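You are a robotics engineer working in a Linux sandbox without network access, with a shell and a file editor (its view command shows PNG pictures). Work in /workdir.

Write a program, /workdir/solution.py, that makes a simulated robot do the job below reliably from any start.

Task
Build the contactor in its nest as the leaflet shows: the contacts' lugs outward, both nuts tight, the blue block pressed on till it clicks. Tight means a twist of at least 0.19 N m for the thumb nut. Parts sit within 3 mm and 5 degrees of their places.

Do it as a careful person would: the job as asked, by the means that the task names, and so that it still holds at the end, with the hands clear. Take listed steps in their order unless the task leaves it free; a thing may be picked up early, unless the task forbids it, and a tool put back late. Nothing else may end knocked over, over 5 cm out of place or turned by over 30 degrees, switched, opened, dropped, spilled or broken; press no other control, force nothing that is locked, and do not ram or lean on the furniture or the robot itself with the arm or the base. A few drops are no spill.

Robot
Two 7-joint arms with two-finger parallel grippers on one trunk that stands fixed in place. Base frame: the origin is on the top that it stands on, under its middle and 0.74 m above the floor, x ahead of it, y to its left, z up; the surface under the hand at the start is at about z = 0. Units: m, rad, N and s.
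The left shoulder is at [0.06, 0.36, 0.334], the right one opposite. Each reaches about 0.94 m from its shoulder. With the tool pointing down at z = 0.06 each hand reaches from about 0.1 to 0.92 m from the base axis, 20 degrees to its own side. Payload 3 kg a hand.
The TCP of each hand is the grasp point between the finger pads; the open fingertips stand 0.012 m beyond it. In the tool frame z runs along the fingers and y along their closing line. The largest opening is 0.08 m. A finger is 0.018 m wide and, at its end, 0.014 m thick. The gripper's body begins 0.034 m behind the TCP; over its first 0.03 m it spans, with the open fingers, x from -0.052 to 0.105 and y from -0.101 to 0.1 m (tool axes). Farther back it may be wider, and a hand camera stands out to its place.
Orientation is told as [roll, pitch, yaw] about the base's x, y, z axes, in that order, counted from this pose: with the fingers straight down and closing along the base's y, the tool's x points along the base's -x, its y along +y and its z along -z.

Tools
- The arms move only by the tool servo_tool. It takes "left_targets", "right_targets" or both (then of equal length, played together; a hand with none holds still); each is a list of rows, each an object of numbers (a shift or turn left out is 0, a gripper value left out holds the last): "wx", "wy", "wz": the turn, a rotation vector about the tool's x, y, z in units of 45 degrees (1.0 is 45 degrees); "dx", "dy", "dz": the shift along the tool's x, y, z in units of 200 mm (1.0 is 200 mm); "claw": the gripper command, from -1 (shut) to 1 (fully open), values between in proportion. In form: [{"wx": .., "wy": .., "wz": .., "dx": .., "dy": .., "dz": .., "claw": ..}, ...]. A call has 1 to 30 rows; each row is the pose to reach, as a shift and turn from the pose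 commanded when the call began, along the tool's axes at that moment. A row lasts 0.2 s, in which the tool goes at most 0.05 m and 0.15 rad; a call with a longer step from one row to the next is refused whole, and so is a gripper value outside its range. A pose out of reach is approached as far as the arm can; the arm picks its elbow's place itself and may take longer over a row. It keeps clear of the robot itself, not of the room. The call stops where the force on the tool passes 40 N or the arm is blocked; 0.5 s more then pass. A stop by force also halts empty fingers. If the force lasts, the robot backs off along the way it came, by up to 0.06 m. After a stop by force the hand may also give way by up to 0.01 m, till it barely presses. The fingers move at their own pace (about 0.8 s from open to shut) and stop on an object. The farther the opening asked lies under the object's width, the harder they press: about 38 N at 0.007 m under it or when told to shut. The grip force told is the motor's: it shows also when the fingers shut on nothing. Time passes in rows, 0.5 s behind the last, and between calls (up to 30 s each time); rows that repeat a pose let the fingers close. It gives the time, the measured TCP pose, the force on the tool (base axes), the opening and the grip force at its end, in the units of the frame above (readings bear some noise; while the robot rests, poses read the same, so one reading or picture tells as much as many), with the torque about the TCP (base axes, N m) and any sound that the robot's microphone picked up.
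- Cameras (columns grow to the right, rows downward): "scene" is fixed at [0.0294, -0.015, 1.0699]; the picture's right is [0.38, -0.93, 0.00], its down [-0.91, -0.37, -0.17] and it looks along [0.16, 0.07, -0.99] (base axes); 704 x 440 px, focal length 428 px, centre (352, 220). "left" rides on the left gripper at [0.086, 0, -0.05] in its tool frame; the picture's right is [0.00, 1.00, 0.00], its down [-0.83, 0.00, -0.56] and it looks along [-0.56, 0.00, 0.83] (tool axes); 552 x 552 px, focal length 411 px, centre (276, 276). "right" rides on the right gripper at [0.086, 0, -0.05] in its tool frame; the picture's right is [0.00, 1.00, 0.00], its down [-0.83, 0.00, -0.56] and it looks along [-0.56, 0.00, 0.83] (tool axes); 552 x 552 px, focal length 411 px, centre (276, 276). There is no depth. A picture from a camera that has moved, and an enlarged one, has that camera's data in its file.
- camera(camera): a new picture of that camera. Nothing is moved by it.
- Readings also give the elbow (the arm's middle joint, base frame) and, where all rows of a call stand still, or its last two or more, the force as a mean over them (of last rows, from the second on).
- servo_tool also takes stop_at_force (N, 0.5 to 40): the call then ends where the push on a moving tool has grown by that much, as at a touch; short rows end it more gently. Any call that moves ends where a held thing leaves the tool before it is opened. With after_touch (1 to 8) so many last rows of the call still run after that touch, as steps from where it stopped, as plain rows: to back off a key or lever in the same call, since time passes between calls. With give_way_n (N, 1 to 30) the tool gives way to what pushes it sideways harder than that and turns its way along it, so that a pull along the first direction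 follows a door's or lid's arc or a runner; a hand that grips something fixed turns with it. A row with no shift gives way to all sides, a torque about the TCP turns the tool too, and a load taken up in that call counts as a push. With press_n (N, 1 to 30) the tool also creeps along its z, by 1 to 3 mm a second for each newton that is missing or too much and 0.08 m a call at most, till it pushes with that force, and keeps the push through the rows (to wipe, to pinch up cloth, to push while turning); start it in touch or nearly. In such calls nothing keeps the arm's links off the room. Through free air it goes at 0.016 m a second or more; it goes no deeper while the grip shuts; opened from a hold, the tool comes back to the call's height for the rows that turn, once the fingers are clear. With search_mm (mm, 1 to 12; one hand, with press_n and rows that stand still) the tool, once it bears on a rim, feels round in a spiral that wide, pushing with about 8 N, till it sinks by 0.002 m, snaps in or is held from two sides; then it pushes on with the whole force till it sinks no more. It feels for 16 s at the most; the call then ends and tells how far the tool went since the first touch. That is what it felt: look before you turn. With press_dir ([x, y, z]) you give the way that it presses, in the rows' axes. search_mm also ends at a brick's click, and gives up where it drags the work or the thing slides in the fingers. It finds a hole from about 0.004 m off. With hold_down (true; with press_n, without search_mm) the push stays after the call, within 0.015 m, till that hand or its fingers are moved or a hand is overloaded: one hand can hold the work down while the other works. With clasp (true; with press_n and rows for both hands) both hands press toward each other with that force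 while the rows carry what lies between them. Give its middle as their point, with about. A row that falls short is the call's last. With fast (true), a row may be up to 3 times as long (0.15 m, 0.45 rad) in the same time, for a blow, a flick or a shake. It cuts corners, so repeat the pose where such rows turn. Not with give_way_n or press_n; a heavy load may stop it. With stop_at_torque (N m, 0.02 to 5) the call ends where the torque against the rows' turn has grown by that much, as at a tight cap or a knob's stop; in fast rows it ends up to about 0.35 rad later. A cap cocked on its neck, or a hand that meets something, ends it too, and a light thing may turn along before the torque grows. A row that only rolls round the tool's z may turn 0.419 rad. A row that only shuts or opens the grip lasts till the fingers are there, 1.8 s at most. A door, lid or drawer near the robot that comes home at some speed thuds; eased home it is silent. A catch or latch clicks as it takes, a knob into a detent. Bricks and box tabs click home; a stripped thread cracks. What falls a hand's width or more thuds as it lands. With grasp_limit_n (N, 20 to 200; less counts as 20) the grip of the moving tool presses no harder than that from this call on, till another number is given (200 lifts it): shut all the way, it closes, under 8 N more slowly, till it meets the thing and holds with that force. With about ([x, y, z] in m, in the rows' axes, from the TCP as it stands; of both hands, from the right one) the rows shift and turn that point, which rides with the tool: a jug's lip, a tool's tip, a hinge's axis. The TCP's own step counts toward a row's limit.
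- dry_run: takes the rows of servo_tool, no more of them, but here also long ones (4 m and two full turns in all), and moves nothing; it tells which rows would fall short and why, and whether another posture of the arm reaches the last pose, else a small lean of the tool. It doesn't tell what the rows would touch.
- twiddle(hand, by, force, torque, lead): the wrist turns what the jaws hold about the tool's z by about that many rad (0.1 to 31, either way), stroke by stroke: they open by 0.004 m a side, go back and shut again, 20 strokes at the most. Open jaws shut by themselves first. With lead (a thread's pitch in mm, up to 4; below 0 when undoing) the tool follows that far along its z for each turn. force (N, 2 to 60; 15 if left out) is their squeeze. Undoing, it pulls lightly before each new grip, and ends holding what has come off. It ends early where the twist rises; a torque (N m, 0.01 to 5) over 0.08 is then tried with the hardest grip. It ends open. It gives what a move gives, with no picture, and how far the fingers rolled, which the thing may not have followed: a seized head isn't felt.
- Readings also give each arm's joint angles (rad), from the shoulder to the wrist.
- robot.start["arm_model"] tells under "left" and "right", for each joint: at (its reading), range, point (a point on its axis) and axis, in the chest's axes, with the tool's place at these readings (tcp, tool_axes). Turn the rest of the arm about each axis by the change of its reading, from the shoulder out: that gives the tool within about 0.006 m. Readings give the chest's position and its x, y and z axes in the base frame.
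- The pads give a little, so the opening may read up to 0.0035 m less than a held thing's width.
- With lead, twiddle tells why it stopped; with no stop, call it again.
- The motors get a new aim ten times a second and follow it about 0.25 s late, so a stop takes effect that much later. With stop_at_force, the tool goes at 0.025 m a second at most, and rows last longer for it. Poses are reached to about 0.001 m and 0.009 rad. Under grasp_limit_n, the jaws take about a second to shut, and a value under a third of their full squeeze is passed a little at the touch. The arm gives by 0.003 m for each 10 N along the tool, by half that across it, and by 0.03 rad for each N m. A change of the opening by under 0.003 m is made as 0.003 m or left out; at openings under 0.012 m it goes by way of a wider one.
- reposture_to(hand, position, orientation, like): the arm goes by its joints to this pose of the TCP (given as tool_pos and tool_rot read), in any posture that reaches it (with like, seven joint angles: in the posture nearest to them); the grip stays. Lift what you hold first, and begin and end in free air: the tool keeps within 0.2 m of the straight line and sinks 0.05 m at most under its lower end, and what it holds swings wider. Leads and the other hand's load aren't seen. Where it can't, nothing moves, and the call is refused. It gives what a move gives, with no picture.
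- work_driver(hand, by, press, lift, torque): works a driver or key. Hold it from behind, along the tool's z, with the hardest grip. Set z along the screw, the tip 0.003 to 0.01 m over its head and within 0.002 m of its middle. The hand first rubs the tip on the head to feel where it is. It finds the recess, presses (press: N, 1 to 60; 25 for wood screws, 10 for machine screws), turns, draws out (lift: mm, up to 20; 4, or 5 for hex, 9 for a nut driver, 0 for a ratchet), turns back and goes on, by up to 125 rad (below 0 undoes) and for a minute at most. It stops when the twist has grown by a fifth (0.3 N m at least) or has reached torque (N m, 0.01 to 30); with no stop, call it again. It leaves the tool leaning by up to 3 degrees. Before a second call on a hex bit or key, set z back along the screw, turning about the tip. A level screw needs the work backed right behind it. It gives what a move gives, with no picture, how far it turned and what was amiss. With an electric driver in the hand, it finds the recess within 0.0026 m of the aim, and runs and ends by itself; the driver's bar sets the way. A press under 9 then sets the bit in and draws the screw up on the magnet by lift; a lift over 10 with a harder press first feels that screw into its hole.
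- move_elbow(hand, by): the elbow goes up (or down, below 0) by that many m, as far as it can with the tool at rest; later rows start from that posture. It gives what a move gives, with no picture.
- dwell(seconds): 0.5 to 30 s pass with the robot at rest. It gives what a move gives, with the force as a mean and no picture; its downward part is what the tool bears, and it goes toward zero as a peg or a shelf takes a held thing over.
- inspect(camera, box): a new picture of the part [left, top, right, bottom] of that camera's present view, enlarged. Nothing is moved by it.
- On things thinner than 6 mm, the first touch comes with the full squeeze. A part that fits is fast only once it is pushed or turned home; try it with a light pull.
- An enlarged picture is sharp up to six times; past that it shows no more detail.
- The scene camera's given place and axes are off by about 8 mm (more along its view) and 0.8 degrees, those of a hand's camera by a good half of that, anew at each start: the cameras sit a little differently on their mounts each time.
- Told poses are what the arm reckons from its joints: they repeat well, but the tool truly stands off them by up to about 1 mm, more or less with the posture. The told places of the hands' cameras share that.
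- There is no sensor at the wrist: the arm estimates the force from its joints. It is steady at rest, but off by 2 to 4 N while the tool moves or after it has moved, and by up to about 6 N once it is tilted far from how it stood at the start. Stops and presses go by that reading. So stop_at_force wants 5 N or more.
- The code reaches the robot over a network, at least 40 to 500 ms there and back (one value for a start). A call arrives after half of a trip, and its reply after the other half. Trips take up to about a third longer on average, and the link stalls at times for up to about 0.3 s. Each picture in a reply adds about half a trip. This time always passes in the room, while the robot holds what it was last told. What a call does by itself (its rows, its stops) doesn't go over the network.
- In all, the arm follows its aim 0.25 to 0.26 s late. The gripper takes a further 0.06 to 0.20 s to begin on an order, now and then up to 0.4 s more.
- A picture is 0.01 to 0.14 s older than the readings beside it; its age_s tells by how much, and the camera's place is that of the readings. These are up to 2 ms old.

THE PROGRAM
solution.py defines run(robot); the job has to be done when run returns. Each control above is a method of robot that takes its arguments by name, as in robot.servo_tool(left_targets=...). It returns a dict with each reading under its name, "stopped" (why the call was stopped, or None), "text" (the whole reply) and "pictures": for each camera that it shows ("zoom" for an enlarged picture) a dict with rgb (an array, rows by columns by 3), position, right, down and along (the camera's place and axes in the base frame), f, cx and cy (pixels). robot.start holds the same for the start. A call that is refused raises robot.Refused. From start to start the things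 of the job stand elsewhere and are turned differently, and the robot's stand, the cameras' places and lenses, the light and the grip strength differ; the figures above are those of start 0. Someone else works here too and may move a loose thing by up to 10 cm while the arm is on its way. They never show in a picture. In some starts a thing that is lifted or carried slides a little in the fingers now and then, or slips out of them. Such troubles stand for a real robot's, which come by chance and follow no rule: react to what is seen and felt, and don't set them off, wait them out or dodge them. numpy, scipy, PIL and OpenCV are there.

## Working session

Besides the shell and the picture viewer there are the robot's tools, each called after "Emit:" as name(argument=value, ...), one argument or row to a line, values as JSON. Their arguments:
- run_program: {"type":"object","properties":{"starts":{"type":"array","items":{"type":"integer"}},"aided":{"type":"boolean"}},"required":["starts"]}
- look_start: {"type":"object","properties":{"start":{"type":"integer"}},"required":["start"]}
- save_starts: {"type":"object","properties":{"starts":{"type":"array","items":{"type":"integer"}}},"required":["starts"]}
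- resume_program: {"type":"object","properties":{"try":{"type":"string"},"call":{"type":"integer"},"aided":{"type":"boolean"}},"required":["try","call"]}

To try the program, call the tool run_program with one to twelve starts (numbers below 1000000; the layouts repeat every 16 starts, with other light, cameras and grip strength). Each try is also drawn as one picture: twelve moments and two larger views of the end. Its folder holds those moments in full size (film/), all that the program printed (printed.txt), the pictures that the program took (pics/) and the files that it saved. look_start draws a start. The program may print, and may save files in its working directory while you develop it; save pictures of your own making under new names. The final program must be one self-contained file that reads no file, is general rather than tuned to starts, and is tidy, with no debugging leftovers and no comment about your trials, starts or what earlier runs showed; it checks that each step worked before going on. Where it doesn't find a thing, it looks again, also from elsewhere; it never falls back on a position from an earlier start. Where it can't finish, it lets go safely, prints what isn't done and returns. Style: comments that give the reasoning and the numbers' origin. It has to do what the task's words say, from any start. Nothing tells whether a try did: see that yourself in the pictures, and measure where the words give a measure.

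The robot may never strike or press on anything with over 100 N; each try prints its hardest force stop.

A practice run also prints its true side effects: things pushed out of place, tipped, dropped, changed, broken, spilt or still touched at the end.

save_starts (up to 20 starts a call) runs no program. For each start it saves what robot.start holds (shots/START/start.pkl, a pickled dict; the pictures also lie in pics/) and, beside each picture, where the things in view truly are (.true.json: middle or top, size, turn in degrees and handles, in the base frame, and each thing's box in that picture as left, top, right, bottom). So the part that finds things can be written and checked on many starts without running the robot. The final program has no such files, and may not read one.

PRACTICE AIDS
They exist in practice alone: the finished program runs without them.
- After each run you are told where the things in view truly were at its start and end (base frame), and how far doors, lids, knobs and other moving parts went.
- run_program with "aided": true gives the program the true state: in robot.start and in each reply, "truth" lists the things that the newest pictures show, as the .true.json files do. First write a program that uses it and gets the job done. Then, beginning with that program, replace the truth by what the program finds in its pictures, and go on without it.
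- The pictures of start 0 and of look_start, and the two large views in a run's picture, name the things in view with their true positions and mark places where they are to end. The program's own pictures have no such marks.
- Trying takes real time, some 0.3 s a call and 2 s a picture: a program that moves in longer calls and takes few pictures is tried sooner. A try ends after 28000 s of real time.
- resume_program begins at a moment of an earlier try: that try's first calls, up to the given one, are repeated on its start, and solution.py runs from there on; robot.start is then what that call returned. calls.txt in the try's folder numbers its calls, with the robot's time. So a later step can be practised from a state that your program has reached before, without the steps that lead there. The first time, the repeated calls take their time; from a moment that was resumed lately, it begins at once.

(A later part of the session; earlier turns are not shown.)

```bash
cd /workdir && cat src/70_plan.py src/60_room.py src/40_finding.py
```

```text
# --------------------------------------------------------- seats and grips

# Each step of the leaflet: the part; what it is set on; how high over its seat it first meets a pin or
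# wall, and how high it is clear of all near it (mm); and its seats in the frame (x, y, z in mm, and degrees).
Step = namedtuple("Step", "kind base entry clear seats")
STEPS = [
    Step("coil", "frame", 34, 48, [(0, 0, 12, 0)]),
    Step("spring", "frame", 6, 22, [(0, 0, 39.9, 0)]),
    Step("carrier", "frame", 5, 68, [(0, 0, 54.5, 0)]),
    Step("rail", "frame", 8, 34, [(0, y, 66, 0) for y in (-30, 30)]),
    Step("contact", "rail", 12, 28, [(x, y, 75.9, yaw) for y, yaw in ((-30, 0), (30, 180)) for x in (-30, 0, 30)]),
    Step("bridge", "carrier", 11.5, 26, [(x, 0, 82.9, 0) for x in (-30, 0, 30)]),
    Step("chute", "frame", 44, 58, [(0, 0, 75.9, 0)]),
    Step("nut", "frame", 12, 26, [(x, 0, 107.8, 0) for x in (-58, 58)]),
    Step("block", "chute", 7, 24, [(0, 0, 107.8, 0)]),
]
STEP_OF = {step.kind: step for step in STEPS}

# Where a part is pinched: x and y on the part, the closing line's direction (degrees), the width
# there, and the heights of the fingertips and of the top of the pinched faces.  The first list
# leaves room for the fingers at the seat, the best first; the second is only good for fetching.
PINCHES = {
    "coil": ([(0, 0, 90, 42, 21, 28), (6, 0, 90, 42, 22, 28)], []),
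    "spring": ([(0, 0, 90, 31.6, 4, 14)], []),
    "carrier": ([(0, 0, 90, 17.8, 16, 28)], [(0, 0, 0, 73.8, 16, 28), (30, 0, 90, 17.8, 16, 28), (30, 0, 0, 5, 30, 38)]),
    # Across its width a finger would land on the carrier, so a rail goes by its outer studs.
    "rail": ([(0, 0, 0, 65, 15, 21)], [(x, 0, 90, 25.9, 3, 10) for x in (0, 30, 55)] + [(30, 0, 0, 5, 15, 21)]),
    # The lug is the only grip that leaves room for the neighbours; the tips stay over the stud.
    "contact": ([(0, -16.5, 90, 2.9, 12, 19)], [(0, -14, 0, 20.8, 2.5, 19)]),
    "bridge": ([(0, 0, 90, 45.8, 5, 11), (0, 0, 0, 15.8, 5.5, 11), (0, 13, 0, 15.8, 5.5, 11)], []),
    "chute": ([(0, 0, 90, 49.9, 22, 32)], [(55, 0, 90, 49.9, 15, 32), (0, 0, 0, 22, 33, 39)]),
    "nut": ([(0, 0, 90, 24.4, 6, 14)], []),
    "block": ([(0, 0, 90, 32, 12, 26), (0, 0, 0, 39.8, 12, 26)], []),
}
# Leans of the hand about its closing line; below 0 the camera goes up.  Steep ones reach in by an arm's foot.
LEANS = (0, -15, 15, -30, 27, -40, -48, -55, -60)
# How far a part may be let slide down its stud or post where the fingers cannot follow, in mm.
DROPS = {"coil": (0, 2), "contact": (1, 2.5), "bridge": (1, 2.5, 4.5, 6.5)}

Grip = namedtuple("Grip", "T width opening cost")           # T: the hand's pose in the part's frame
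Plan = namedtuple("Plan", "arm part grip target drop")      # target: the part's pose at the end


def symmetries(kind):
    return [flat(yaw=angle * DEG) for angle in range(0, 360, PERIODS[kind] or 20)]


@lru_cache(None)
def grips(kind, fetching):
    """All grips on an upright part; for fetching the hand may also lean, about its closing line."""
    seating, others = PINCHES[kind]
    found = {}
    for rank, (x, y, line, width, tips, top) in enumerate(seating + others * fetching):
        for lean in LEANS if fetching else (0,):
            # The pad's middle, 8 mm past the TCP, stays over the pinch, and the palm 4 mm over the mat.
            axes = turn(y=lean * DEG)
            corner = 12 * axes[2, 2] + 9 * abs(axes[0, 2])
            height = max(tips + corner, 4 - (PALM @ axes[2]).min() / MM)
            hand = pose(np.array([8 * axes[0, 2], 0, height]) * MM, axes)
            for twin, side in itertools.product(symmetries(kind), BOTH) if height - corner <= top - 5 else ():
                T = twin @ flat(x * MM, y * MM, 0, (line + 90 * side) * DEG) @ hand
                # Under 12 mm the jaws would go by way of a wider opening anyway.
                grip = Grip(T, width, min(WIDE, max(15, width + 10)), 0.6 * rank + abs(lean) / 20)
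                found[(np.round(T, 4) + 0.0).tobytes()] = grip
    return list(found.values())


def strain_cost(strain):
    """Near the limit it rises steeply, as a dry run is then likely to fail."""
    return 1.5 * strain ** 4 + 80 * max(0.0, strain - 0.93)


def picks(relief, arm, T, choice):
    """The grips that an arm has reach and room for on a part at T, each with its cost."""
    hands = np.array([T @ grip.T for grip in choice])
    strains = np.maximum(arm.strain(hands), arm.strain(raised(hands, 0.045)))
    for grip, hand, strain in zip(choice, hands, strains):
        tightness = relief.tightness(arm, hand, grip.opening) if strain <= 1 else None
        if tightness is not None:
            yield grip.cost + tightness + strain_cost(strain), grip


def seatings(relief, arm, kind, grip, seat):
    """The ways to set a part that is held by this grip on a seat, each with its cost, pose and drop."""
    for twin in symmetries(kind):
        hand = seat @ twin @ grip.T
        strain = arm.strain([hand, raised(hand, 0.08)]).max()
        for drop in DROPS.get(kind, (0,)) if strain <= 1 else ():
            tightness = relief.tightness(arm, raised(hand, drop * MM), release(grip))
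            if tightness is not None:
                yield tightness + 0.5 * drop + strain_cost(strain), seat @ twin, drop * MM
                break


def release(grip):
    return min(grip.opening, max(13, grip.width + 6))


def direct_plans(relief, arm, part, seats):
    """Plans that take a part straight to one of these seats, each with its cost."""
    for cost, grip in picks(relief, arm, part.T, grips(part.kind, False)):
        for seat in seats:
            for more, target, drop in seatings(relief, arm, part.kind, grip, seat):
                spin = abs(wrap(yaw_of(target) - yaw_of(part.T)))
                yield cost + more + 0.2 * spin, Plan(arm, part, grip, target, drop)


def first(plans):
    return next((plan for plan in plans if plan), None)


def cheapest(rated, count=None):
    return [plan for _, plan in sorted(rated, key=rating_of)[:count]]


def free_spots(relief, kind, near, shunned):
    """Poses on bare mat between the arms' feet, where the mat is sure to be: roomy and near ones first.

    shunned lists places to keep away from, each with its distance.
    """
    x, y = np.meshgrid(np.arange(0.12, 0.5, 0.02), np.arange(-0.32, 0.33, 0.02))
    spots = np.c_[x.ravel(), y.ravel()]
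    for place, distance in shunned:
        spots = spots[norm(spots - place[:2], axis=1) > distance]
    cells = np.round((spots - relief.FIRST) / MM).astype(int)
    room = cv2.distanceTransform(np.uint8(relief.grown[0] == 0), cv2.DIST_L2, 3)[cells[:, 1], cells[:, 0]] * MM
    shape = SHAPES[kind]
    order = np.argsort(0.1 * norm(spots - near[:2], axis=1) - np.minimum(room, 0.05 + shape.high[0]))
    poses = (flat(*spots[i], 0, angle * DEG) for i in order[:120:4] for angle in range(0, 360, 30))
    return [T for T in poses if relief.under(carry(T, shape.points[::4]), 12).max() == 0]


# ------------------------------------------------------ room for the hands

PALM = np.vstack([skin(palm_model()[:6], 8), skin(palm_model()[6:], 20)])
BALL = 0.06 * unit(np.array([p for p in itertools.product((-1, 0, 1), repeat=3) if any(p)], float))


@lru_cache(None)
def finger_skin(opening):
    return skin(finger_model(opening), 3)


class Relief:
    """The height of all that stands on the mat, on a grid of 1 mm.

    What clears it at some pose also clears it all the way straight up from there.
    """
    FIRST, SIZE = np.array([-0.25, -0.9]), np.array([1150, 1800])
    # Side margins in mm for the fingers and for the rest of the hand: ample, fair, and the least.
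    MARGINS = ((3, 12), (2, 7), (1, 4))

    def __init__(self, things):
        layers = []
        for thing in things:
            for hull in thing.shape.hulls:
                low, high = carry(thing.T, hull).reshape(2, -1, 3)
                steps = 30 if thing.kind == "leaflet" else 1
                for i in range(steps):
                    layers.append(np.vstack([low + (high - low) * k / steps for k in (i, i + 1)]))
        heights = np.zeros(self.SIZE[::-1], np.float32)
        for layer in sorted(layers, key=lambda layer: layer[:, 2].max()):
            fill(heights, [(layer[:, :2] - self.FIRST) / MM], float(layer[:, 2].max()))
        self.grown = {0: heights}

    def under(self, points, margin=0):
        if margin not in self.grown:
            kernel = disc(margin) if margin < 10 else np.ones((2 * margin - 3,) * 2, np.uint8)
            self.grown[margin] = cv2.dilate(self.grown[0], kernel)
        cells = np.clip(np.round((points[..., :2] - self.FIRST) / MM).astype(int), 0, self.SIZE - 1)
        return self.grown[margin][cells[..., 1], cells[..., 0]]

    def gap(self, points, margin):
        return (points[..., 2] - self.under(points, margin)).min()

    def wrist_points(self, arm, T):
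        wrist = arm.wrists(T[None])[0][0]
        return np.vstack([wrist + BALL, wrist + 0.1 * unit(arm.shoulder + (0, 0, 0.35) - wrist) + BALL])

    def tightness(self, arm, T, opening):
        """0 where the hand has ample room, 2 where it has the least that will do, None where it has not."""
        fingers, palm = carry(T, finger_skin(round(opening))), carry(T, PALM)
        if self.gap(self.wrist_points(arm, T), 12) < 0:
            return None
        level = None
        for i, (near, far) in reversed(list(enumerate(self.MARGINS))):
            if self.gap(fingers, near) < 0.5 * MM or self.gap(palm, far) < 0.7 * far * MM:
                break
            level = i
        return level

    def route(self, arm, start, goal, load=None):
        """Waypoints from start to goal: up, across as low as is safe, and down.  None where there is no way.

        load is points of a held part, in the hand's frame.
        """
        hand = np.vstack([finger_skin(WIDE)[::5], finger_skin(0)[::5], PALM[::3]] + ([] if load is None else [load]))
        first, last = (Rotation.from_matrix(T[:3, :3]).as_euler("ZYX") for T in (start, goal))
        spin = wrap(last[0] - first[0])
        middle = (start[:2, 3] + goal[:2, 3]) / 2
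        outward, ahead = unit(middle - arm.shoulder[:2]), unit((0.35, 0) - middle)
        for bow, sweep in itertools.product((0 * ahead, 0.06 * outward, 0.1 * ahead, 0.15 * outward, 0.2 * ahead,
                                             0.3 * outward), (spin, spin - np.copysign(2 * np.pi, spin))):
            count = int(max((norm(goal[:2, 3] - start[:2, 3]) + 3 * norm(bow)) / 0.04, abs(sweep) / 0.125,
                            norm(last[1:] - first[1:]) / 0.06)) + 2
            shares = np.linspace(0, 1, count)[:, None]
            angles = first + shares * np.r_[sweep, last[1:] - first[1:]]
            places = start[:2, 3] + shares * (goal[:2, 3] - start[:2, 3]) + np.sin(np.pi * shares) * bow
            across = [pose((*place, 0), axes) for place, axes in zip(places, Rotation.from_euler("ZYX", angles).as_matrix())]
            # The arm cuts corners by some 15 mm at full speed.
            safe = 20 * MM - self.gap(np.array([carry(T, hand) for T in across]), 22)
            heights = np.maximum(safe, start[2, 3] + shares[:, 0] * (goal[2, 3] - start[2, 3]))
            across = [raised(T, z) for T, z in zip(across, heights)]
            way = [across[0], *across, across[-1], goal]
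            # Where an end of the way is strained, or near a pillar, the rest of it may be as much so.
            strains, rooms = arm.strain([start, *way]), off_pillars(np.array([start, *way]), hand)
            if (safe < 0.5 and strains.max() <= max(0.93, *(strains[[0, -1]] + 0.025))
                    and rooms.min() >= min(0.005, *(rooms[[0, -1]] - 0.005))):
                return way
        return None


def thinned(way):
    """Enough of a route's waypoints for a dry run."""
    return way[1:-2:max(1, (len(way) + 2) // 6)] + way[-2:]


# ---------------------------------------------------------- finding things

def rating_of(pair):
    return pair[0]


def fill(canvas, outlines, value=1):
    for pixels in outlines:
        corners = np.round(np.clip(pixels, -2e4, 2e4) * 16).astype(np.int32)
        cv2.fillConvexPoly(canvas, cv2.convexHull(corners), value, shift=4)
    return canvas


def disc(radius):
    return cv2.getStructuringElement(cv2.MORPH_ELLIPSE, (2 * radius + 1, 2 * radius + 1))


def silhouette(view, things):
    hulls = (carry(thing.T, hull) for thing in things for hull in thing.shape.hulls)
    return fill(np.zeros(view.solid.shape, np.uint8), [view.project(hull) for hull in hulls])


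def stencil(outlines, rim):
    """A silhouette and the band round it, and where their picture begins."""
    everything = np.vstack(outlines)
    corner = np.floor(everything.min(0)).astype(int) - rim - 1
    size = np.ceil(everything.max(0)).astype(int) + rim + 2 - corner
    inner = fill(np.zeros(size[::-1], np.uint8), [pixels - corner for pixels in outlines])
    cv2.drawContours(inner, cv2.findContours(inner, cv2.RETR_EXTERNAL, cv2.CHAIN_APPROX_SIMPLE)[0], -1, 1, cv2.FILLED)
    return inner, cv2.dilate(inner, disc(rim)) - inner, corner


def best_match(signs, inner, band):
    match = cv2.matchTemplate(signs, np.float32(inner / inner.sum() - band / band.sum()) / 2, cv2.TM_CCORR)
    _, score, _, place = cv2.minMaxLoc(match)
    return score, np.array(place)


def window(image, corner, size):
    """A cut-out that may reach over the picture's border, where it is zero."""
    return cv2.warpAffine(image, np.c_[np.eye(2), -corner], tuple(int(n) for n in size), flags=cv2.INTER_NEAREST)


def evidence(view, known):
    """+1 where something unknown stands, -1 on bare mat, 0 where known things are in the way."""
    signs = 2 * view.solid.astype(np.float32) - 1
    signs[(cv2.dilate(silhouette(view, [*known, *view.fingers]), disc(3)) > 0) & (signs > 0)] = 0
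    return signs


def likeness(view, thing, signs):
    """How well a thing fills its silhouette, how bare the mat is round it, and how true its colour is."""
    outlines = [view.project(carry(thing.T, hull)) for hull in thing.shape.hulls]
    if not view.inside(np.vstack(outlines)).any():
        return 0.0, 0.0, 0.0
    inner, band, corner = stencil(outlines, max(2, int(4 * MM * view.scale(thing.T[:3, 3]))))
    cut, tint = (window(image, corner, inner.shape[::-1]) for image in (signs, view.tint))
    mine = (inner > 0) & (cut > 0)
    if not mine.any():
        return cut[inner > 0].mean(), 0.0, 0.0
    # Glare washes a colour out, so the strong colours get the wider tolerance.
    wanted = np.array(TINTS[thing.kind])
    miss = norm(np.median(tint[mine], 0) - wanted) / (0.3 + 0.8 * norm(wanted))
    return cut[inner > 0].mean(), -cut[band > 0].mean(), np.exp(-miss ** 4)


def guesses(view, signs, blob, kind, rest):
    """The poses of a thing, lying on the mat like rest, whose silhouettes match a blob best."""
    shape = SHAPES[kind]
    middle = carry(rest, shape.middle)
    pixel, area = blob.mean(0), len(blob)
    spot = view.ground(pixel, middle[2])
    shrink = min(1.0, 45 / area ** 0.5)
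    small = cv2.resize(signs, None, fx=shrink, fy=shrink, interpolation=cv2.INTER_AREA)
    play = int(np.ptp(blob, axis=0).max() * shrink * 0.4) + 2
    period = PERIODS[kind] if rest[2, 2] > 0.9 else 360
    yaws, found = np.arange(0, max(period, 1), 7.5) * DEG, []
    for yaw in yaws:
        T = flat(*spot, yaw) @ pose(-middle) @ rest
        outlines = [(view.project(carry(T, hull)) + 0.5) * shrink - 0.5 for hull in shape.hulls]
        if not 0.12 < cv2.contourArea(cv2.convexHull(np.vstack(outlines).astype(np.float32))) / area / shrink ** 2 < 3:
            found.append((-1, T))
            continue
        inner, band, corner = stencil(outlines, 3)
        cut = window(small, corner - play, np.array(inner.shape[::-1]) + 2 * play)
        score, place = best_match(cut, inner, band)
        found.append((score, pose(view.ground(pixel + (place - play) / shrink, middle[2]) - spot) @ T))
    scores = np.array([score for score, _ in found])
    peaks = (scores >= np.roll(scores, 1)) & (scores >= np.roll(scores, -1)) & (scores > max(0.55, scores.max() - 0.1))
    return [found[i][1] for i in np.argsort(-scores) if peaks[i]][:4]


def settle(view, thing, others, play=2):
    """Fits a thing that lies on the mat, within play steps of 1.5 mm; it may turn, but hardly rise or tilt."""
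    blur, freedom = max(0.75, 0.8 / (MM * view.scale(thing.T[:3, 3]))), thing.freedom(3, 0.1, 5)
    steps, place = span(play, 2 * blur), pose(thing.T[:3, 3])
    poses = place @ lattice(steps, steps, 0, 0, 0, span(freedom[3:].any(), 3)) @ inv(place) @ thing.T
    sureness, thing.T = best_fit(view, thing, poses, freedom, others, blur, play - 1)
    return sureness


def find(view, kinds, known):
    """The things of these kinds that a picture shows beside the known ones, each with its rating."""
    signs, found = evidence(view, known), []
    count, labels = cv2.connectedComponents(cv2.morphologyEx(np.uint8(signs > 0), cv2.MORPH_OPEN, disc(2)))
    for label in range(1, count):
        for _ in range(3):      # things that overlap in the picture make one blob
            blob = np.argwhere((labels == label) & (signs > 0))[:, ::-1]
            if len(blob) < 100:
                break
            area = len(blob) / (MM * view.scale(view.ground(blob.mean(0)))) ** 2
            rated = []
            for kind in kinds if 150 < area < 70000 else ():
                for T in guesses(view, signs, blob, kind, np.eye(4)):
                    thing = Thing(kind, T)
                    if likeness(view, thing, signs)[2] > 0.3:
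                        sureness = settle(view, thing, known)
                        filled, bare, colour = likeness(view, thing, signs)
                        rated.append(((filled + bare) / 2 * colour * sureness ** 0.5, thing))
            rating, thing = max(rated, key=rating_of, default=(0, None))
            if rating < 0.3:
                break
            found.append((rating, thing))
            signs = evidence(view, [*known, *(thing for _, thing in found)])
    return found


def follow(view, part, others):
    """Follows a held part by its imprint, as the camera rides with the fingers.  Gives the support.

    Between the pads a part can slide and swing about the closing line, and turn a little about the hand's axis.
    """
    hand = view.fingers[0].T
    inside, pads = inv(hand) @ part.T, hand @ flat(z=-8 * MM)
    freedom = np.kron(np.eye(2), abs(inside[:3, :3].T)) @ spread(2, 0.6, 2, 0.6, 2, 1.4)
    freedom[5] *= bool(PERIODS[part.kind])
    fit([view], {part: 0.15 * freedom}, others, (0.7, 0.5, 0.3, 0.2))
    sureness, trial = support(view, part, others), Thing(part.kind, part.T, part.imprint)
    if sureness < 0.7:      # a part that stayed put has 0.55 and more, one that slid under 0.3
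        for stride in (1.5, 0.6):
            slips = lattice(span(6, stride), 0, span(6, stride), 0, span(6, 2.5 * stride), span(1, 2 * stride))
            best, trial.T = best_fit(view, trial, pads @ slips @ inv(pads) @ trial.T, freedom, others, stride / 2, 10)
        if best > sureness + 0.1:
            sureness, part.T = best, trial.T
    return sureness


def sighted(view, thing, others=()):
    """Where a big thing shows in a picture whose camera may be up to 18 mm off; gives the support too."""
    poses = view.T @ lattice(span(9, 2), span(9, 2), span(1, 10), 0, 0, 0) @ inv(view.T) @ thing.T
    return best_fit(view, thing, poses, spread(4, 4, 4, 0.5, 0.5, 1), others, 1.3)


def calibrated(views, stand):
    """Corrects views of the stand, and its pose; gives the camera mount's correction and the poorest view's support."""
    corners = np.array(list(itertools.product(*zip(stand.shape.low, stand.shape.high))))
    sightings = [(view, view.project(carry(T, corners))) for view in views for sure, T in [sighted(view, stand)] if sure > 0.4]
    if len(sightings) < 2:
        return np.eye(4), 0.0
    # The mounts are told to be off by some 5 mm (more along the view) and half a degree; each pose, by under 1 mm.
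    mount_spread, stand_spread = spread(5, 5, 8, 0.5, 0.5, 0.5), spread(10, 10, 0, 0, 0, 3)

    def misses(values):
        mount, T = twist(values[:6] * mount_spread), stand.T @ twist(values[6:] * stand_spread)
        return np.concatenate([values] + [(view.project(carry(view.T @ inv(view.T @ mount) @ T, corners)) - pixels).ravel() / 2
                                          for view, pixels in sightings])

    values = least_squares(misses, np.zeros(12), loss="soft_l1").x
    mount, stand.T = twist(values[:6] * mount_spread), stand.T @ twist(values[6:] * stand_spread)
    for view in views:
        view.T = view.T @ mount
    mount = mount @ fit(views, {stand: stand_spread}, (), (2, 1.5, 1.2, 1, 0.7, 0.5),
                        spread(0.4, 0.4, 0.4, 0.04, 0.04, 0.04), mount_spread)
    return mount, min(support(view, stand) for view in views)


def find_leaflet(views):
    """The leaflet faces the robot, and its foot is a patch of the mat that no view shows bare."""
    cell, first = 3 * MM, np.array([0.3, -0.8])
    x, y = np.meshgrid(first[0] + cell * np.arange(220), first[1] + cell * np.arange(534))
    seen = np.array([cv2.remap(evidence(view, []), np.float32(view.project(np.dstack([x, y, 0 * x]))), None,
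                               cv2.INTER_NEAREST) for view in views])
    signs = np.where(seen.min(0) < 0, -1, seen.max(0))
    found = []
    for yaw in np.arange(60, 121, 2) * DEG:
        inner, band, corner = stencil([carry(flat(yaw=yaw), SHAPES["leaflet"].hulls[0])[:, :2] / cell], 5)
        score, place = best_match(signs, inner, band)
        found.append((score, flat(*(first + (place - corner) * cell), 0, yaw)))
    score, T = max(found, key=rating_of)
    return Thing("leaflet", T) if score > 0.25 else None
```

```bash
cd /workdir && cat dev/wrap.py dev/lg.sh dev/build.sh; nproc; free -g
```

```text
# ======================= DEV WRAPPER (not part of the final program) =======================
import pickle, time, traceback, os, sys
DEV = dict(resume=None, stop=None)
class Proxy:
    def __init__(s, r): s._r = r; s.n = 0; s.start = r.start; s.Refused = r.Refused; s.pics = 2
    def __getattr__(s, k):
        f = getattr(s._r, k)
        def g(**kw):
            s.n += 1
            r = f(**kw)
            if k in ('camera', 'inspect'): s.pics += 1
            if r.get('stopped'): LOG(f'   [{k} stopped: {r["stopped"][:90]}]')
            for key in r:
                if 'sound' in key.lower() or 'hear' in key.lower(): LOG('   [sound]', key, r[key])
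            if k == 'dry_run':
                bad = [v for kk, v in r.items() if 'fall short' in kk]
                if bad: LOG('   [dry]', str(bad[0])[:95])
            return r
        return g
P = None; _log = None; REC = []
def LOG(*a):
    _log.write(f'{P.n:4d} ' + ' '.join(str(x) for x in a) + '\n'); _log.flush()
_print = print
def print(*a):
    _print(*a); LOG('>>', *a)
def f6(T): return ' '.join(f'{v:.1f}' for v in untwist(T) / spread(1, 1, 1, 1, 1, 1))
def p3(T): return f'({T[0,3]*1e3:.0f},{T[1,3]*1e3:.0f},{T[2,3]*1e3:.0f}) {yaw_of(T)/DEG:.0f}d' + (f' tilt {tilt_of(T)/DEG:.0f}' if tilt_of(T) > 0.03 else '')
def hook(cls, name, after=None, before=None):
    f = getattr(cls, name)
    def g(self, *a, **k):
        if before: before(self, *a, **k)
        r = f(self, *a, **k)
        if after: after(self, r, *a, **k)
        return r
    setattr(cls, name, g)
def rec(job, view, extra=(), tag=''):
    REC.append(dict(call=view.call, pic=view.pic, hand=view.arm.hand, T=view.T, tag=tag, opening=view.arm.opening, fingers=view.fingers[0].T,
                    things=[(t.kind, t.T) for t in [*extra, *job.fixed, *job.loose]], n=len(extra)))
def _v(arm, view, *a): view.call = P.n; view.pic = P.pics
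hook(Arm, 'view', _v)
hook(Bench, 'gauge', lambda j, r, arm: LOG('gauge', arm.hand, f6(arm.mount), 'frame', f6(j.frame.T), 'nest', f6(inv(j.frame.T) @ j.nest.T)))
hook(Bench, 'take_stock', lambda j, r: LOG('stock', 'leaflet', p3(j.leaflet.T), 'missing', dict(j.missing()), len(j.loose), [(t.kind, p3(t.T)) for t in j.loose]))
def _n0(j, view, *a): j._before = list(j.loose)
def _n1(j, r, view, *a):
    for t in j._before:
        if t not in j.loose: LOG('   gone', t.kind, p3(t.T), 'pic', view.pic)
    for t in j.loose:
        if t not in j._before: LOG('   new', t.kind, p3(t.T), 'pic', view.pic)
    rec(j, view, tag='note')
hook(Bench, 'note', _n1, _n0)
_imp = imprint_of
def imprint_of(view, part, others):
    LOG('   took', f6(inv(view.arm.seen(view)) @ part.T @ JOB.plan.grip.T), 'z %.1f sup %.2f open %.1f pic %d' % (part.T[2, 3] * 1e3, support(view, part, others), view.arm.opening, view.pic)); rec(JOB, view, [part], 'held')
    return _imp(view, part, others)
def _held(j, part, view):
    LOG('   held', f6(j.inside @ j.plan.grip.T), 'sup %.2f open %.1f pic %d' % (support(view, part, j.assembly), view.arm.opening, view.pic)); rec(j, view, [part], 'held')
hook(Job, 'held', _held)
hook(Bench, 'register', lambda j, r, view, held=(): (rec(j, view, held, 'reg'), setattr(j, '_sup', support(view, j.frame, [*j.assembly, *held]))))
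hook(Job, 'compare', lambda j, r, plan: LOG('      off', f6(inv(r[1] @ j.inside) @ r[0] @ j.inside), 'frame sup %.2f' % j._sup, 'F', plan.arm.read('wrist_force')))
hook(Job, 'approach', before=lambda j, p: LOG('PICK', p.part.kind, p.arm.hand, p3(p.part.T), 'w', p.grip.width, 'hand', p3(p.part.T @ p.grip.T), '->',
     p3(inv(j.frame.T) @ p.target) if p.target[2, 3] > 0.006 else 'MAT ' + p3(p.target), 'drop', p.drop))
def checkpoint(j, *a):
    if j.plan: return
    state = dict(arms=[{k: v for k, v in a.__dict__.items() if k != 'robot'} for a in j.arms], 
                 **{k: [{kk: vv for kk, vv in t.__dict__.items() if kk != 'shape'} for t in (getattr(j, k) if k in ('loose', 'placed') else [getattr(j, k)])] for k in ('frame', 'nest', 'leaflet', 'loose', 'placed')})
    for a in state['arms']: a['reply'] = {k: v for k, v in a['reply'].items() if k != 'pictures'}
    os.makedirs('state', exist_ok=True); pickle.dump(state, open(f'state/{P.n}.pkl', 'wb')); LOG('checkpoint', 'cpu %.0f' % time.process_time())
    if DEV['stop'] and DEV['stop'](j): raise SystemExit
hook(Job, 'next_plan', before=checkpoint)
hook(Job, 'sitting', lambda j, r, plan, *a: (LOG('   SITS', plan.part.kind, f6(inv(plan.target) @ r[1].T), 'sup %.2f pic %d' % (r[2], r[0].pic)), rec(j, r[0], [r[1]], 'sits')))
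hook(Arm, 'screw', lambda a, r, *k: LOG('   screw', k, r, a.reply.get('fingers rolled'), 'z %.1f' % (a.aim[2, 3] * 1e3)))
def restore(j, state):
    for a, d in zip(j.arms, state['arms']): a.__dict__.update(d)
    def thing(d):
        t = Thing(d['kind'], d['T']); t.__dict__.update(d); return t
    for k in ('frame', 'nest', 'leaflet'): setattr(j, k, thing(state[k][0]))
    for k in ('loose', 'placed'): setattr(j, k, [thing(d) for d in state[k]])
def run(robot):
    global P, _log, JOB
    P = Proxy(robot); _log = open('dev.log', 'w'); t0 = time.time()
    if DEV['resume']:
        P.start = pickle.load(open('/workdir/shots/0/start.pkl', 'rb'))
    job = JOB = Job(P)
    if DEV['resume']: restore(job, pickle.load(open(DEV['resume'], 'rb')))
    try: job.work()
    except SystemExit: pass
    except Exception: print(''.join(l for l in traceback.format_exc().splitlines(True)[-14:] if '~~' not in l and 'f(self' not in l and ', in g' not in l))
    pickle.dump(REC, open('rec.pkl', 'wb')); LOG('END real %.0f cpu %.0f' % (time.time() - t0, time.process_time()))
#!/bin/bash
# lg.sh RUN [pattern to drop]: compact dev log
f=$(ls -d /workdir/runs/$1*|head -1)/dev.log
grep -v "${2:-checkpoint}" $f | sed 's/\[servo_tool stopped: stopped in row \([0-9]*\) ([a-z]* hand): the force on the tool changed.*/[touch \1]/; s/  */ /g' | cut -c1-${W:-170}
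#!/bin/bash
# usage: build.sh [extra dev file appended]
cd /workdir
cat src/*.py > build/core.py
cat build/core.py "$@" > solution.py
python3 -m py_compile solution.py && wc -l solution.py
2
               total        used        free      shared  buff/cache   available
Mem:               3           0           3           0           0           3
Swap:              0           0           0
```

Emit:
run_program(
  starts=[1,3,4,5,6,7,8,14],
  aided=true,
)

```text
start 1: the program ran to its end; ended at 277 s after 150 calls; force stops 0; side effects: none; picture: runs/020_start1/film.png
truly, at the start (base frame, m): magnet coil middle [0.228, 0.242, 0.014], turned 78.0 degrees; return spring middle [0.124, -0.029, 0.007], turned 38.0 degrees; contact carrier middle [0.309, 0.139, 0.02], turned -171.0 degrees; contact bridge middle [0.14, 0.133, 0.006], turned 23.0 degrees; contact bridge middle [0.398, -0.153, 0.006], turned 138.0 degrees; contact bridge middle [0.195, -0.06, 0.006], turned 13.0 degrees; terminal rail middle [0.271, 0.403, 0.011], turned 5.0 degrees; fixed contact middle [0.464, -0.279, 0.01], turned -138.0 degrees; fixed contact middle [0.288, -0.133, 0.01], turned 110.0 degrees; fixed contact middle [0.084, -0.107, 0.01], turned -88.0 degrees; terminal rail middle [0.529, 0.276, 0.011], turned 15.0 degrees; fixed contact middle [0.327, -0.224, 0.01], turned -117.0 degrees; fixed contact middle [0.424, -0.094, 0.01], turned -18.0 degrees; fixed contact middle [0.208, -0.404, 0.01], turned -109.0 degrees; arc chute middle [0.417, 0.14, 0.02], turned 75.0 degrees; thumb nut middle [0.253, -0.196, 0.007], turned -112.0 degrees
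truly, at the end (base frame, m): magnet coil middle [0.3, 0.001, 0.026], turned 0.0 degrees; return spring middle [0.301, 0.0, 0.047], turned 28.0 degrees; contact carrier middle [0.309, 0.139, 0.02], turned -171.0 degrees; contact bridge middle [0.14, 0.133, 0.006], turned 23.0 degrees; contact bridge middle [0.398, -0.153, 0.006], turned 138.0 degrees; contact bridge middle [0.195, -0.06, 0.006], turned 13.0 degrees; terminal rail middle [0.271, 0.403, 0.011], turned 5.0 degrees; fixed contact middle [0.464, -0.279, 0.01], turned -138.0 degrees; fixed contact middle [0.288, -0.133, 0.01], turned 110.0 degrees; fixed contact middle [0.084, -0.107, 0.01], turned -88.0 degrees; terminal rail middle [0.529, 0.276, 0.011], turned 15.0 degrees; fixed contact middle [0.327, -0.224, 0.01], turned -117.0 degrees; fixed contact middle [0.44, -0.103, 0.01], turned 0.0 degrees; fixed contact middle [0.208, -0.404, 0.01], turned -109.0 degrees; arc chute middle [0.4, 0.219, 0.02], turned 90.0 degrees; thumb nut middle [0.253, -0.196, 0.007], turned -112.0 degrees
Setback: the spring does not sit in its place
Traceback (most recent call last):
  File "solution.py", line 1808, in run
    try: job.work()
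  File "solution.py", line 1710, in work
    self.recover() if self.plan else self.carry_out(self.next_plan(step))
  File "solution.py", line 1681, in recover
    for view in self.survey([(*place[:2], 0.35)]):
  File "solution.py", line 1213, in survey
    arm = self.arms[y < 0]
TypeError: list indices must be integers or slices, not numpy.bool

start 3: the program ran to its end; ended at 714 s after 547 calls; force stops 0; side effects: none; picture: runs/020_start3/film.png
truly, at the start (base frame, m): magnet coil middle [0.516, 0.261, 0.014], turned 5.0 degrees; return spring middle [0.322, 0.117, 0.007], turned -125.0 degrees; contact carrier middle [0.121, -0.027, 0.02], turned 84.0 degrees; contact bridge middle [0.217, -0.407, 0.006], turned -79.0 degrees; contact bridge middle [0.273, -0.227, 0.006], turned 174.0 degrees; contact bridge middle [0.209, -0.256, 0.006], turned -62.0 degrees; terminal rail middle [0.288, 0.267, 0.011], turned -107.0 degrees; fixed contact middle [0.406, -0.108, 0.01], turned -145.0 degrees; fixed contact middle [0.319, -0.189, 0.01], turned 154.0 degrees; fixed contact middle [0.269, -0.351, 0.01], turned 67.0 degrees; terminal rail middle [0.418, 0.19, 0.011], turned -72.0 degrees; fixed contact middle [0.369, -0.369, 0.01], turned 33.0 degrees; fixed contact middle [0.399, -0.26, 0.01], turned -88.0 degrees; fixed contact middle [0.372, -0.196, 0.01], turned 178.0 degrees; arc chute middle [0.119, 0.132, 0.02], turned -180.0 degrees; thumb nut middle [0.426, -0.448, 0.007], turned 121.0 degrees
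truly, at the end (base frame, m): magnet coil middle [0.3, -0.05, 0.026], turned 0.0 degrees; contact carrier middle [0.3, -0.05, 0.074], turned 90.0 degrees; contact bridge middle [0.321, -0.3, 0.006], turned -90.0 degrees; contact bridge middle [0.3, -0.081, 0.089], turned -90.0 degrees; contact bridge middle [0.3, -0.051, 0.089], turned -91.0 degrees; terminal rail middle [0.33, -0.049, 0.077], turned -90.0 degrees; fixed contact middle [0.268, -0.02, 0.086], turned -90.0 degrees; fixed contact middle [0.331, -0.079, 0.086], turned 91.0 degrees; fixed contact middle [0.331, -0.049, 0.086], turned 90.0 degrees; terminal rail middle [0.27, -0.05, 0.077], turned -90.0 degrees; fixed contact middle [0.268, -0.051, 0.086], turned -89.0 degrees; fixed contact middle [0.269, -0.08, 0.086], turned -90.0 degrees; fixed contact middle [0.331, -0.019, 0.086], turned 92.0 degrees; arc chute middle [0.119, 0.132, 0.02], turned -180.0 degrees; thumb nut middle [0.426, -0.448, 0.007], turned 121.0 degrees; thumb nut middle [0.179, -0.056, 0.007], turned 178.0 degrees
Setback: the left arm stopped on its way: it fell short
Traceback (most recent call last):
  File "solution.py", line 1808, in run
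    try: job.work()
  File "solution.py", line 1710, in work
    self.recover() if self.plan else self.carry_out(self.next_plan(step))
  File "solution.py", line 1681, in recover
    for view in self.survey([(*place[:2], 0.35)]):
  File "solution.py", line 1213, in survey
    arm = self.arms[y < 0]
TypeError: list indices must be integers or slices, not numpy.bool

start 4: the program ran to its end; ended at 466 s after 345 calls; force stops 0; side effects: none; picture: runs/020_start4/film.png
truly, at the start (base frame, m): magnet coil middle [0.458, 0.103, 0.014], turned -66.0 degrees; return spring middle [0.426, 0.015, 0.007], turned -73.0 degrees; contact carrier middle [0.26, 0.304, 0.02], turned -75.0 degrees; contact bridge middle [0.224, -0.189, 0.006], turned 115.0 degrees; contact bridge middle [0.246, -0.261, 0.006], turned 107.0 degrees; contact bridge middle [0.404, -0.061, 0.006], turned -109.0 degrees; terminal rail middle [0.055, 0.173, 0.011], turned -83.0 degrees; fixed contact middle [0.191, -0.314, 0.01], turned -128.0 degrees; fixed contact middle [0.474, -0.121, 0.01], turned -88.0 degrees; fixed contact middle [0.31, -0.106, 0.01], turned 130.0 degrees; terminal rail middle [0.216, 0.421, 0.011], turned -31.0 degrees; fixed contact middle [0.145, -0.084, 0.01], turned -143.0 degrees; fixed contact middle [0.132, 0.039, 0.01], turned 147.0 degrees; fixed contact middle [0.472, -0.057, 0.01], turned 45.0 degrees; arc chute middle [0.391, 0.371, 0.02], turned -156.0 degrees; thumb nut middle [0.086, -0.197, 0.007], turned -88.0 degrees
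truly, at the end (base frame, m): magnet coil middle [0.301, 0.1, 0.026], turned 0.0 degrees; contact carrier middle [0.301, 0.101, 0.074], turned -90.0 degrees; contact bridge middle [0.224, -0.189, 0.006], turned 115.0 degrees; contact bridge middle [0.246, -0.261, 0.006], turned 107.0 degrees; contact bridge middle [0.404, -0.061, 0.006], turned -109.0 degrees; terminal rail middle [0.271, 0.101, 0.077], turned -90.0 degrees; fixed contact middle [0.191, -0.314, 0.01], turned -128.0 degrees; fixed contact middle [0.474, -0.122, 0.01], turned -88.0 degrees; fixed contact middle [0.331, 0.1, 0.086], turned 89.0 degrees; terminal rail middle [0.33, 0.1, 0.077], turned 90.0 degrees; fixed contact middle [0.27, 0.071, 0.086], turned -90.0 degrees; fixed contact middle [0.331, 0.07, 0.086], turned 89.0 degrees; fixed contact middle [0.331, 0.13, 0.086], turned 90.0 degrees; arc chute middle [0.391, 0.371, 0.02], turned -156.0 degrees; thumb nut middle [0.086, -0.197, 0.007], turned -88.0 degrees; thumb nut middle [0.384, -0.228, 0.007], turned -156.0 degrees
Setback: the left arm stopped on its way: stopped in row 4 (left hand): the held thing left the tool; the commanded pose is now the measured one
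Traceback (most recent call last):
  File "solution.py", line 1808, in run
    try: job.work()
  File "solution.py", line 1710, in work
    self.recover() if self.plan else self.carry_out(self.next_plan(step))
  File "solution.py", line 1681, in recover
    for view in self.survey([(*place[:2], 0.35)]):
  File "solution.py", line 1213, in survey
    arm = self.arms[y < 0]
TypeError: list indices must be integers or slices, not numpy.bool

start 5: the program ran to its end; ended at 159 s after 90 calls; force stops 0; side effects: none; picture: runs/020_start5/film.png
truly, at the start (base frame, m): magnet coil middle [0.279, 0.227, 0.014], turned -14.0 degrees; return spring middle [0.106, -0.236, 0.007], turned -95.0 degrees; contact carrier middle [0.111, 0.067, 0.02], turned -51.0 degrees; contact bridge middle [0.228, -0.349, 0.006], turned -150.0 degrees; contact bridge middle [0.3, -0.472, 0.006], turned 73.0 degrees; contact bridge middle [0.403, -0.252, 0.006], turned -21.0 degrees; terminal rail middle [0.173, -0.035, 0.011], turned 153.0 degrees; fixed contact middle [0.396, -0.467, 0.01], turned -98.0 degrees; fixed contact middle [0.419, -0.531, 0.01], turned -161.0 degrees; fixed contact middle [0.353, -0.135, 0.01], turned -39.0 degrees; terminal rail middle [0.29, 0.11, 0.011], turned 82.0 degrees; fixed contact middle [0.16, -0.159, 0.01], turned -177.0 degrees; fixed contact middle [0.372, -0.59, 0.01], turned -96.0 degrees; fixed contact middle [0.243, -0.66, 0.01], turned 42.0 degrees; arc chute middle [0.353, -0.072, 0.02], turned -180.0 degrees; thumb nut middle [0.23, -0.509, 0.007], turned 107.0 degrees
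truly, at the end (base frame, m): return spring middle [0.106, -0.236, 0.007], turned -95.0 degrees; contact carrier middle [0.111, 0.067, 0.02], turned -51.0 degrees; contact bridge middle [0.228, -0.349, 0.006], turned -150.0 degrees; contact bridge middle [0.3, -0.472, 0.006], turned 73.0 degrees; contact bridge middle [0.391, -0.249, 0.008], turned -17.0 degrees; terminal rail middle [0.173, -0.035, 0.011], turned 153.0 degrees; fixed contact middle [0.396, -0.467, 0.01], turned -98.0 degrees; fixed contact middle [0.419, -0.531, 0.01], turned -161.0 degrees; fixed contact middle [0.353, -0.135, 0.01], turned -39.0 degrees; terminal rail middle [0.29, 0.11, 0.011], turned 82.0 degrees; fixed contact middle [0.143, -0.119, 0.01], turned 120.0 degrees; fixed contact middle [0.372, -0.59, 0.01], turned -96.0 degrees; fixed contact middle [0.243, -0.66, 0.01], turned 42.0 degrees; arc chute middle [0.353, -0.072, 0.02], turned -180.0 degrees; thumb nut middle [0.23, -0.509, 0.007], turned 107.0 degrees; thumb nut middle [0.408, -0.323, 0.007], turned -86.0 degrees
Setback: the left arm stopped on its way: stopped in row 4 (left hand): the held thing left the tool; the commanded pose is now the measured one
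Traceback (most recent call last):
  File "solution.py", line 1808, in run
    try: job.work()
  File "solution.py", line 1710, in work
    self.recover() if self.plan else self.carry_out(self.next_plan(step))
  File "solution.py", line 1681, in recover
    for view in self.survey([(*place[:2], 0.35)]):
  File "solution.py", line 1213, in survey
    arm = self.arms[y < 0]
TypeError: list indices must be integers or slices, not numpy.bool

start 6: the program ran to its end; ended at 483 s after 374 calls; force stops 0; side effects: ct coil is still touched; picture: runs/020_start6/film.png
truly, at the start (base frame, m): magnet coil middle [0.027, 0.215, 0.014], turned -93.0 degrees; return spring middle [0.446, 0.031, 0.007], turned -146.0 degrees; contact carrier middle [0.186, 0.1, 0.02], turned 85.0 degrees; contact bridge middle [0.47, -0.196, 0.006], turned 12.0 degrees; contact bridge middle [0.456, -0.063, 0.006], turned -68.0 degrees; contact bridge middle [0.238, -0.321, 0.006], turned 19.0 degrees; terminal rail middle [0.422, 0.122, 0.011], turned 8.0 degrees; fixed contact middle [0.352, -0.267, 0.01], turned -164.0 degrees; fixed contact middle [0.206, 0.003, 0.01], turned 58.0 degrees; fixed contact middle [0.211, -0.141, 0.01], turned -133.0 degrees; terminal rail middle [0.43, 0.352, 0.011], turned -93.0 degrees; fixed contact middle [0.304, -0.343, 0.01], turned 4.0 degrees; fixed contact middle [0.414, -0.32, 0.01], turned -173.0 degrees; fixed contact middle [0.151, -0.071, 0.01], turned 151.0 degrees; arc chute middle [0.404, 0.211, 0.02], turned -161.0 degrees; thumb nut middle [0.471, -0.343, 0.007], turned 4.0 degrees
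truly, at the end (base frame, m): magnet coil middle [0.304, 0.002, 0.062], turned -90.0 degrees; contact carrier middle [0.186, 0.1, 0.02], turned 85.0 degrees; contact bridge middle [0.47, -0.196, 0.006], turned 12.0 degrees; contact bridge middle [0.456, -0.063, 0.006], turned -68.0 degrees; terminal rail middle [0.422, 0.122, 0.011], turned 8.0 degrees; fixed contact middle [0.352, -0.267, 0.01], turned -164.0 degrees; fixed contact middle [0.206, 0.003, 0.01], turned 58.0 degrees; fixed contact middle [0.218, -0.138, 0.01], turned -90.0 degrees; terminal rail middle [0.43, 0.352, 0.011], turned -93.0 degrees; fixed contact middle [0.304, -0.343, 0.01], turned 4.0 degrees; fixed contact middle [0.414, -0.32, 0.01], turned -173.0 degrees; fixed contact middle [0.151, -0.071, 0.01], turned 151.0 degrees; arc chute middle [0.404, 0.211, 0.02], turned -161.0 degrees; thumb nut middle [0.471, -0.343, 0.007], turned 4.0 degrees; thumb nut middle [0.363, -0.357, 0.007], turned -30.0 degrees; auxiliary block middle [0.304, -0.168, 0.013], turned 142.0 degrees
Setback: the coil stops 34 mm over its seat
Setback: the coil stops 34 mm over its seat
Setback: the coil stops 34 mm over its seat
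Setback: the coil stops 35 mm over its seat
Setback: the coil stops 35 mm over its seat
Setback: the coil stops 34 mm over its seat
    try: job.work()
  File "solution.py", line 1710, in work
    self.recover() if self.plan else self.carry_out(self.next_plan(step))
  File "solution.py", line 1650, in carry_out
    (self.build_in if plan.target[2, 3] > 0.011 else self.set_down)(plan)
  File "solution.py", line 1636, in build_in
    self.insert(plan)
  File "solution.py", line 1572, in insert
    raise Trouble(f"the {step.kind} stops {left / MM:.0f} mm over its seat")
<run_path>.Trouble: the coil stops 34 mm over its seat

start 7: the program ran to its end; ended at 334 s after 226 calls; force stops 0; side effects: ct spring is still touched; picture: runs/020_start7/film.png
truly, at the start (base frame, m): magnet coil middle [0.29, 0.213, 0.014], turned 29.0 degrees; return spring middle [0.144, 0.272, 0.007], turned 133.0 degrees; contact carrier middle [0.138, 0.17, 0.02], turned 20.0 degrees; contact bridge middle [0.191, -0.173, 0.006], turned 18.0 degrees; contact bridge middle [0.459, -0.131, 0.006], turned -51.0 degrees; contact bridge middle [0.444, 0.089, 0.006], turned 93.0 degrees; terminal rail middle [0.262, 0.373, 0.011], turned -90.0 degrees; fixed contact middle [0.201, -0.01, 0.01], turned -168.0 degrees; fixed contact middle [0.507, -0.352, 0.01], turned -89.0 degrees; fixed contact middle [0.445, 0.017, 0.01], turned -165.0 degrees; terminal rail middle [0.416, 0.394, 0.011], turned -160.0 degrees; fixed contact middle [0.387, -0.165, 0.01], turned 0.0 degrees; fixed contact middle [0.384, 0.069, 0.01], turned 1.0 degrees; fixed contact middle [0.15, 0.097, 0.01], turned 130.0 degrees; arc chute middle [0.439, 0.185, 0.02], turned -78.0 degrees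; thumb nut middle [0.213, -0.102, 0.007], turned -96.0 degrees
truly, at the end (base frame, m): magnet coil middle [0.301, 0.05, 0.026], turned 0.0 degrees; return spring middle [0.14, 0.273, 0.017], turned 122.0 degrees; contact carrier middle [0.44, -0.279, 0.02], turned 60.0 degrees; contact bridge middle [0.191, -0.173, 0.006], turned 18.0 degrees; contact bridge middle [0.459, -0.131, 0.006], turned -51.0 degrees; contact bridge middle [0.398, 0.161, 0.006], turned 90.0 degrees; terminal rail middle [0.262, 0.373, 0.011], turned -90.0 degrees; fixed contact middle [0.179, -0.018, 0.01], turned -150.0 degrees; fixed contact middle [0.507, -0.352, 0.01], turned -89.0 degrees; fixed contact middle [0.321, -0.139, 0.01], turned 120.0 degrees; fixed contact middle [0.387, -0.165, 0.01], turned 0.0 degrees; fixed contact middle [0.459, -0.04, 0.01], turned 0.0 degrees; fixed contact middle [0.15, 0.097, 0.01], turned 130.0 degrees; arc chute middle [0.459, 0.262, 0.02], turned -90.0 degrees; thumb nut middle [0.213, -0.102, 0.007], turned -96.0 degrees; thumb nut middle [0.394, -0.074, 0.007], turned 47.0 degrees
Setback: the left arm stopped on its way: it fell short
Setback: the left arm stopped on its way: it fell short
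Setback: the left arm stopped on its way: it fell short
Setback: the left arm stopped on its way: it fell short
Setback: the left arm stopped on its way: it fell short
Setback: the left arm stopped on its way: it fell short
    try: job.work()
  File "solution.py", line 1710, in work
    self.recover() if self.plan else self.carry_out(self.next_plan(step))
  File "solution.py", line 1677, in recover
    arm.rise(max(0.0, (0.17 if over_frame else 0.07) - place[2]), 0.01)
  File "solution.py", line 831, in rise
    self.move([raised(self.aim, height)], stride=stride)
  File "solution.py", line 828, in move
    raise Trouble(f"the {self.hand} arm stopped on its way: {stopped}")
<run_path>.Trouble: the left arm stopped on its way: it fell short

start 8: the program ran to its end; ended at 852 s after 554 calls; force stops 0; side effects: ct bridge0 is still touched; picture: runs/020_start8/film.png
truly, at the start (base frame, m): magnet coil middle [0.24, 0.226, 0.014], turned 10.0 degrees; return spring middle [0.206, -0.013, 0.007], turned -52.0 degrees; contact carrier middle [0.181, 0.353, 0.02], turned 121.0 degrees; contact bridge middle [0.147, -0.234, 0.006], turned 26.0 degrees; contact bridge middle [0.074, -0.091, 0.006], turned -77.0 degrees; contact bridge middle [0.442, 0.017, 0.006], turned 85.0 degrees; terminal rail middle [0.382, 0.329, 0.011], turned 171.0 degrees; fixed contact middle [0.438, 0.1, 0.01], turned -179.0 degrees; fixed contact middle [0.198, -0.098, 0.01], turned -150.0 degrees; fixed contact middle [0.194, 0.149, 0.01], turned 19.0 degrees; terminal rail middle [0.442, 0.454, 0.011], turned 69.0 degrees; fixed contact middle [0.418, -0.105, 0.01], turned 13.0 degrees; fixed contact middle [0.493, -0.179, 0.01], turned -48.0 degrees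; fixed contact middle [0.31, -0.126, 0.01], turned 110.0 degrees; arc chute middle [0.403, 0.228, 0.02], turned 156.0 degrees; thumb nut middle [0.385, -0.358, 0.007], turned -79.0 degrees
truly, at the end (base frame, m): magnet coil middle [0.3, 0.05, 0.026], turned -90.0 degrees; contact carrier middle [0.3, 0.05, 0.074], turned 90.0 degrees; contact bridge middle [0.141, 0.011, 0.059], turned 153.0 degrees; contact bridge middle [0.3, 0.05, 0.089], turned -90.0 degrees; contact bridge middle [0.3, 0.02, 0.089], turned 90.0 degrees; terminal rail middle [0.271, 0.049, 0.077], turned 90.0 degrees; fixed contact middle [0.27, 0.049, 0.086], turned -89.0 degrees; fixed contact middle [0.331, 0.02, 0.086], turned 90.0 degrees; fixed contact middle [0.27, 0.079, 0.086], turned -90.0 degrees; terminal rail middle [0.33, 0.049, 0.077], turned 90.0 degrees; fixed contact middle [0.269, 0.019, 0.086], turned -91.0 degrees; fixed contact middle [0.331, 0.049, 0.086], turned 90.0 degrees; fixed contact middle [0.331, 0.08, 0.086], turned 90.0 degrees; arc chute middle [0.403, 0.228, 0.02], turned 156.0 degrees; thumb nut middle [0.385, -0.358, 0.007], turned -79.0 degrees; thumb nut middle [0.387, -0.205, 0.007], turned -118.0 degrees
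Setback: the bridge hangs askew in the fingers
Setback: the spot for the bridge is not bare
Setback: there is no spot to set the bridge down
Setback: there is no spot to set the bridge down
Setback: there is no spot to set the bridge down
Setback: there is no spot to set the bridge down
Traceback (most recent call last):
  File "solution.py", line 1808, in run
    try: job.work()
  File "solution.py", line 1710, in work
    self.recover() if self.plan else self.carry_out(self.next_plan(step))
  File "solution.py", line 1679, in recover
    self.put_back()
  File "solution.py", line 1666, in put_back
    raise Trouble(f"there is no spot to set the {kind} down")
<run_path>.Trouble: there is no spot to set the bridge down

start 14: the program ran to its end; ended at 177 s after 102 calls; force stops 0; side effects: none; picture: runs/020_start14/film.png
truly, at the start (base frame, m): magnet coil middle [0.117, 0.179, 0.014], turned 12.0 degrees; return spring middle [0.192, 0.367, 0.007], turned 1.0 degrees; contact carrier middle [0.273, 0.288, 0.02], turned 66.0 degrees; contact bridge middle [0.116, 0.012, 0.006], turned -19.0 degrees; contact bridge middle [0.2, 0.211, 0.006], turned 30.0 degrees; contact bridge middle [0.385, -0.058, 0.006], turned 20.0 degrees; terminal rail middle [0.276, 0.483, 0.011], turned 34.0 degrees; fixed contact middle [0.315, -0.12, 0.01], turned -117.0 degrees; fixed contact middle [0.404, 0.138, 0.01], turned 59.0 degrees; fixed contact middle [0.271, -0.258, 0.01], turned 0.0 degrees; terminal rail middle [0.326, 0.375, 0.011], turned 4.0 degrees; fixed contact middle [0.368, 0.251, 0.01], turned -82.0 degrees; fixed contact middle [0.385, -0.133, 0.01], turned 40.0 degrees; fixed contact middle [0.356, -0.281, 0.01], turned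 66.0 degrees; arc chute middle [0.45, 0.263, 0.02], turned -95.0 degrees; thumb nut middle [0.37, -0.223, 0.007], turned -166.0 degrees
truly, at the end (base frame, m): magnet coil middle [0.117, 0.179, 0.014], turned 12.0 degrees; contact carrier middle [0.273, 0.288, 0.02], turned 66.0 degrees; contact bridge middle [0.116, 0.012, 0.006], turned -19.0 degrees; contact bridge middle [0.2, 0.211, 0.006], turned 31.0 degrees; contact bridge middle [0.385, -0.058, 0.006], turned 20.0 degrees; terminal rail middle [0.276, 0.483, 0.011], turned 34.0 degrees; fixed contact middle [0.315, -0.12, 0.01], turned -117.0 degrees; fixed contact middle [0.203, -0.1, 0.01], turned 60.0 degrees; terminal rail middle [0.326, 0.375, 0.011], turned 4.0 degrees; fixed contact middle [0.368, 0.251, 0.01], turned -82.0 degrees; fixed contact middle [0.385, -0.133, 0.01], turned 40.0 degrees; fixed contact middle [0.356, -0.281, 0.01], turned 66.0 degrees; arc chute middle [0.45, 0.263, 0.02], turned -95.0 degrees; thumb nut middle [0.37, -0.223, 0.007], turned -166.0 degrees; auxiliary block middle [0.53, -0.204, 0.013], turned -180.0 degrees; magnet frame middle [0.3, 0.1, 0.063], turned -90.0 degrees
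Setback: the right arm stopped on its way: stopped in row 3 (right hand): the held thing left the tool; the commanded pose is now the measured one
Traceback (most recent call last):
  File "solution.py", line 1808, in run
    try: job.work()
  File "solution.py", line 1710, in work
    self.recover() if self.plan else self.carry_out(self.next_plan(step))
  File "solution.py", line 1681, in recover
    for view in self.survey([(*place[:2], 0.35)]):
  File "solution.py", line 1213, in survey
    arm = self.arms[y < 0]
TypeError: list indices must be integers or slices, not numpy.bool
```

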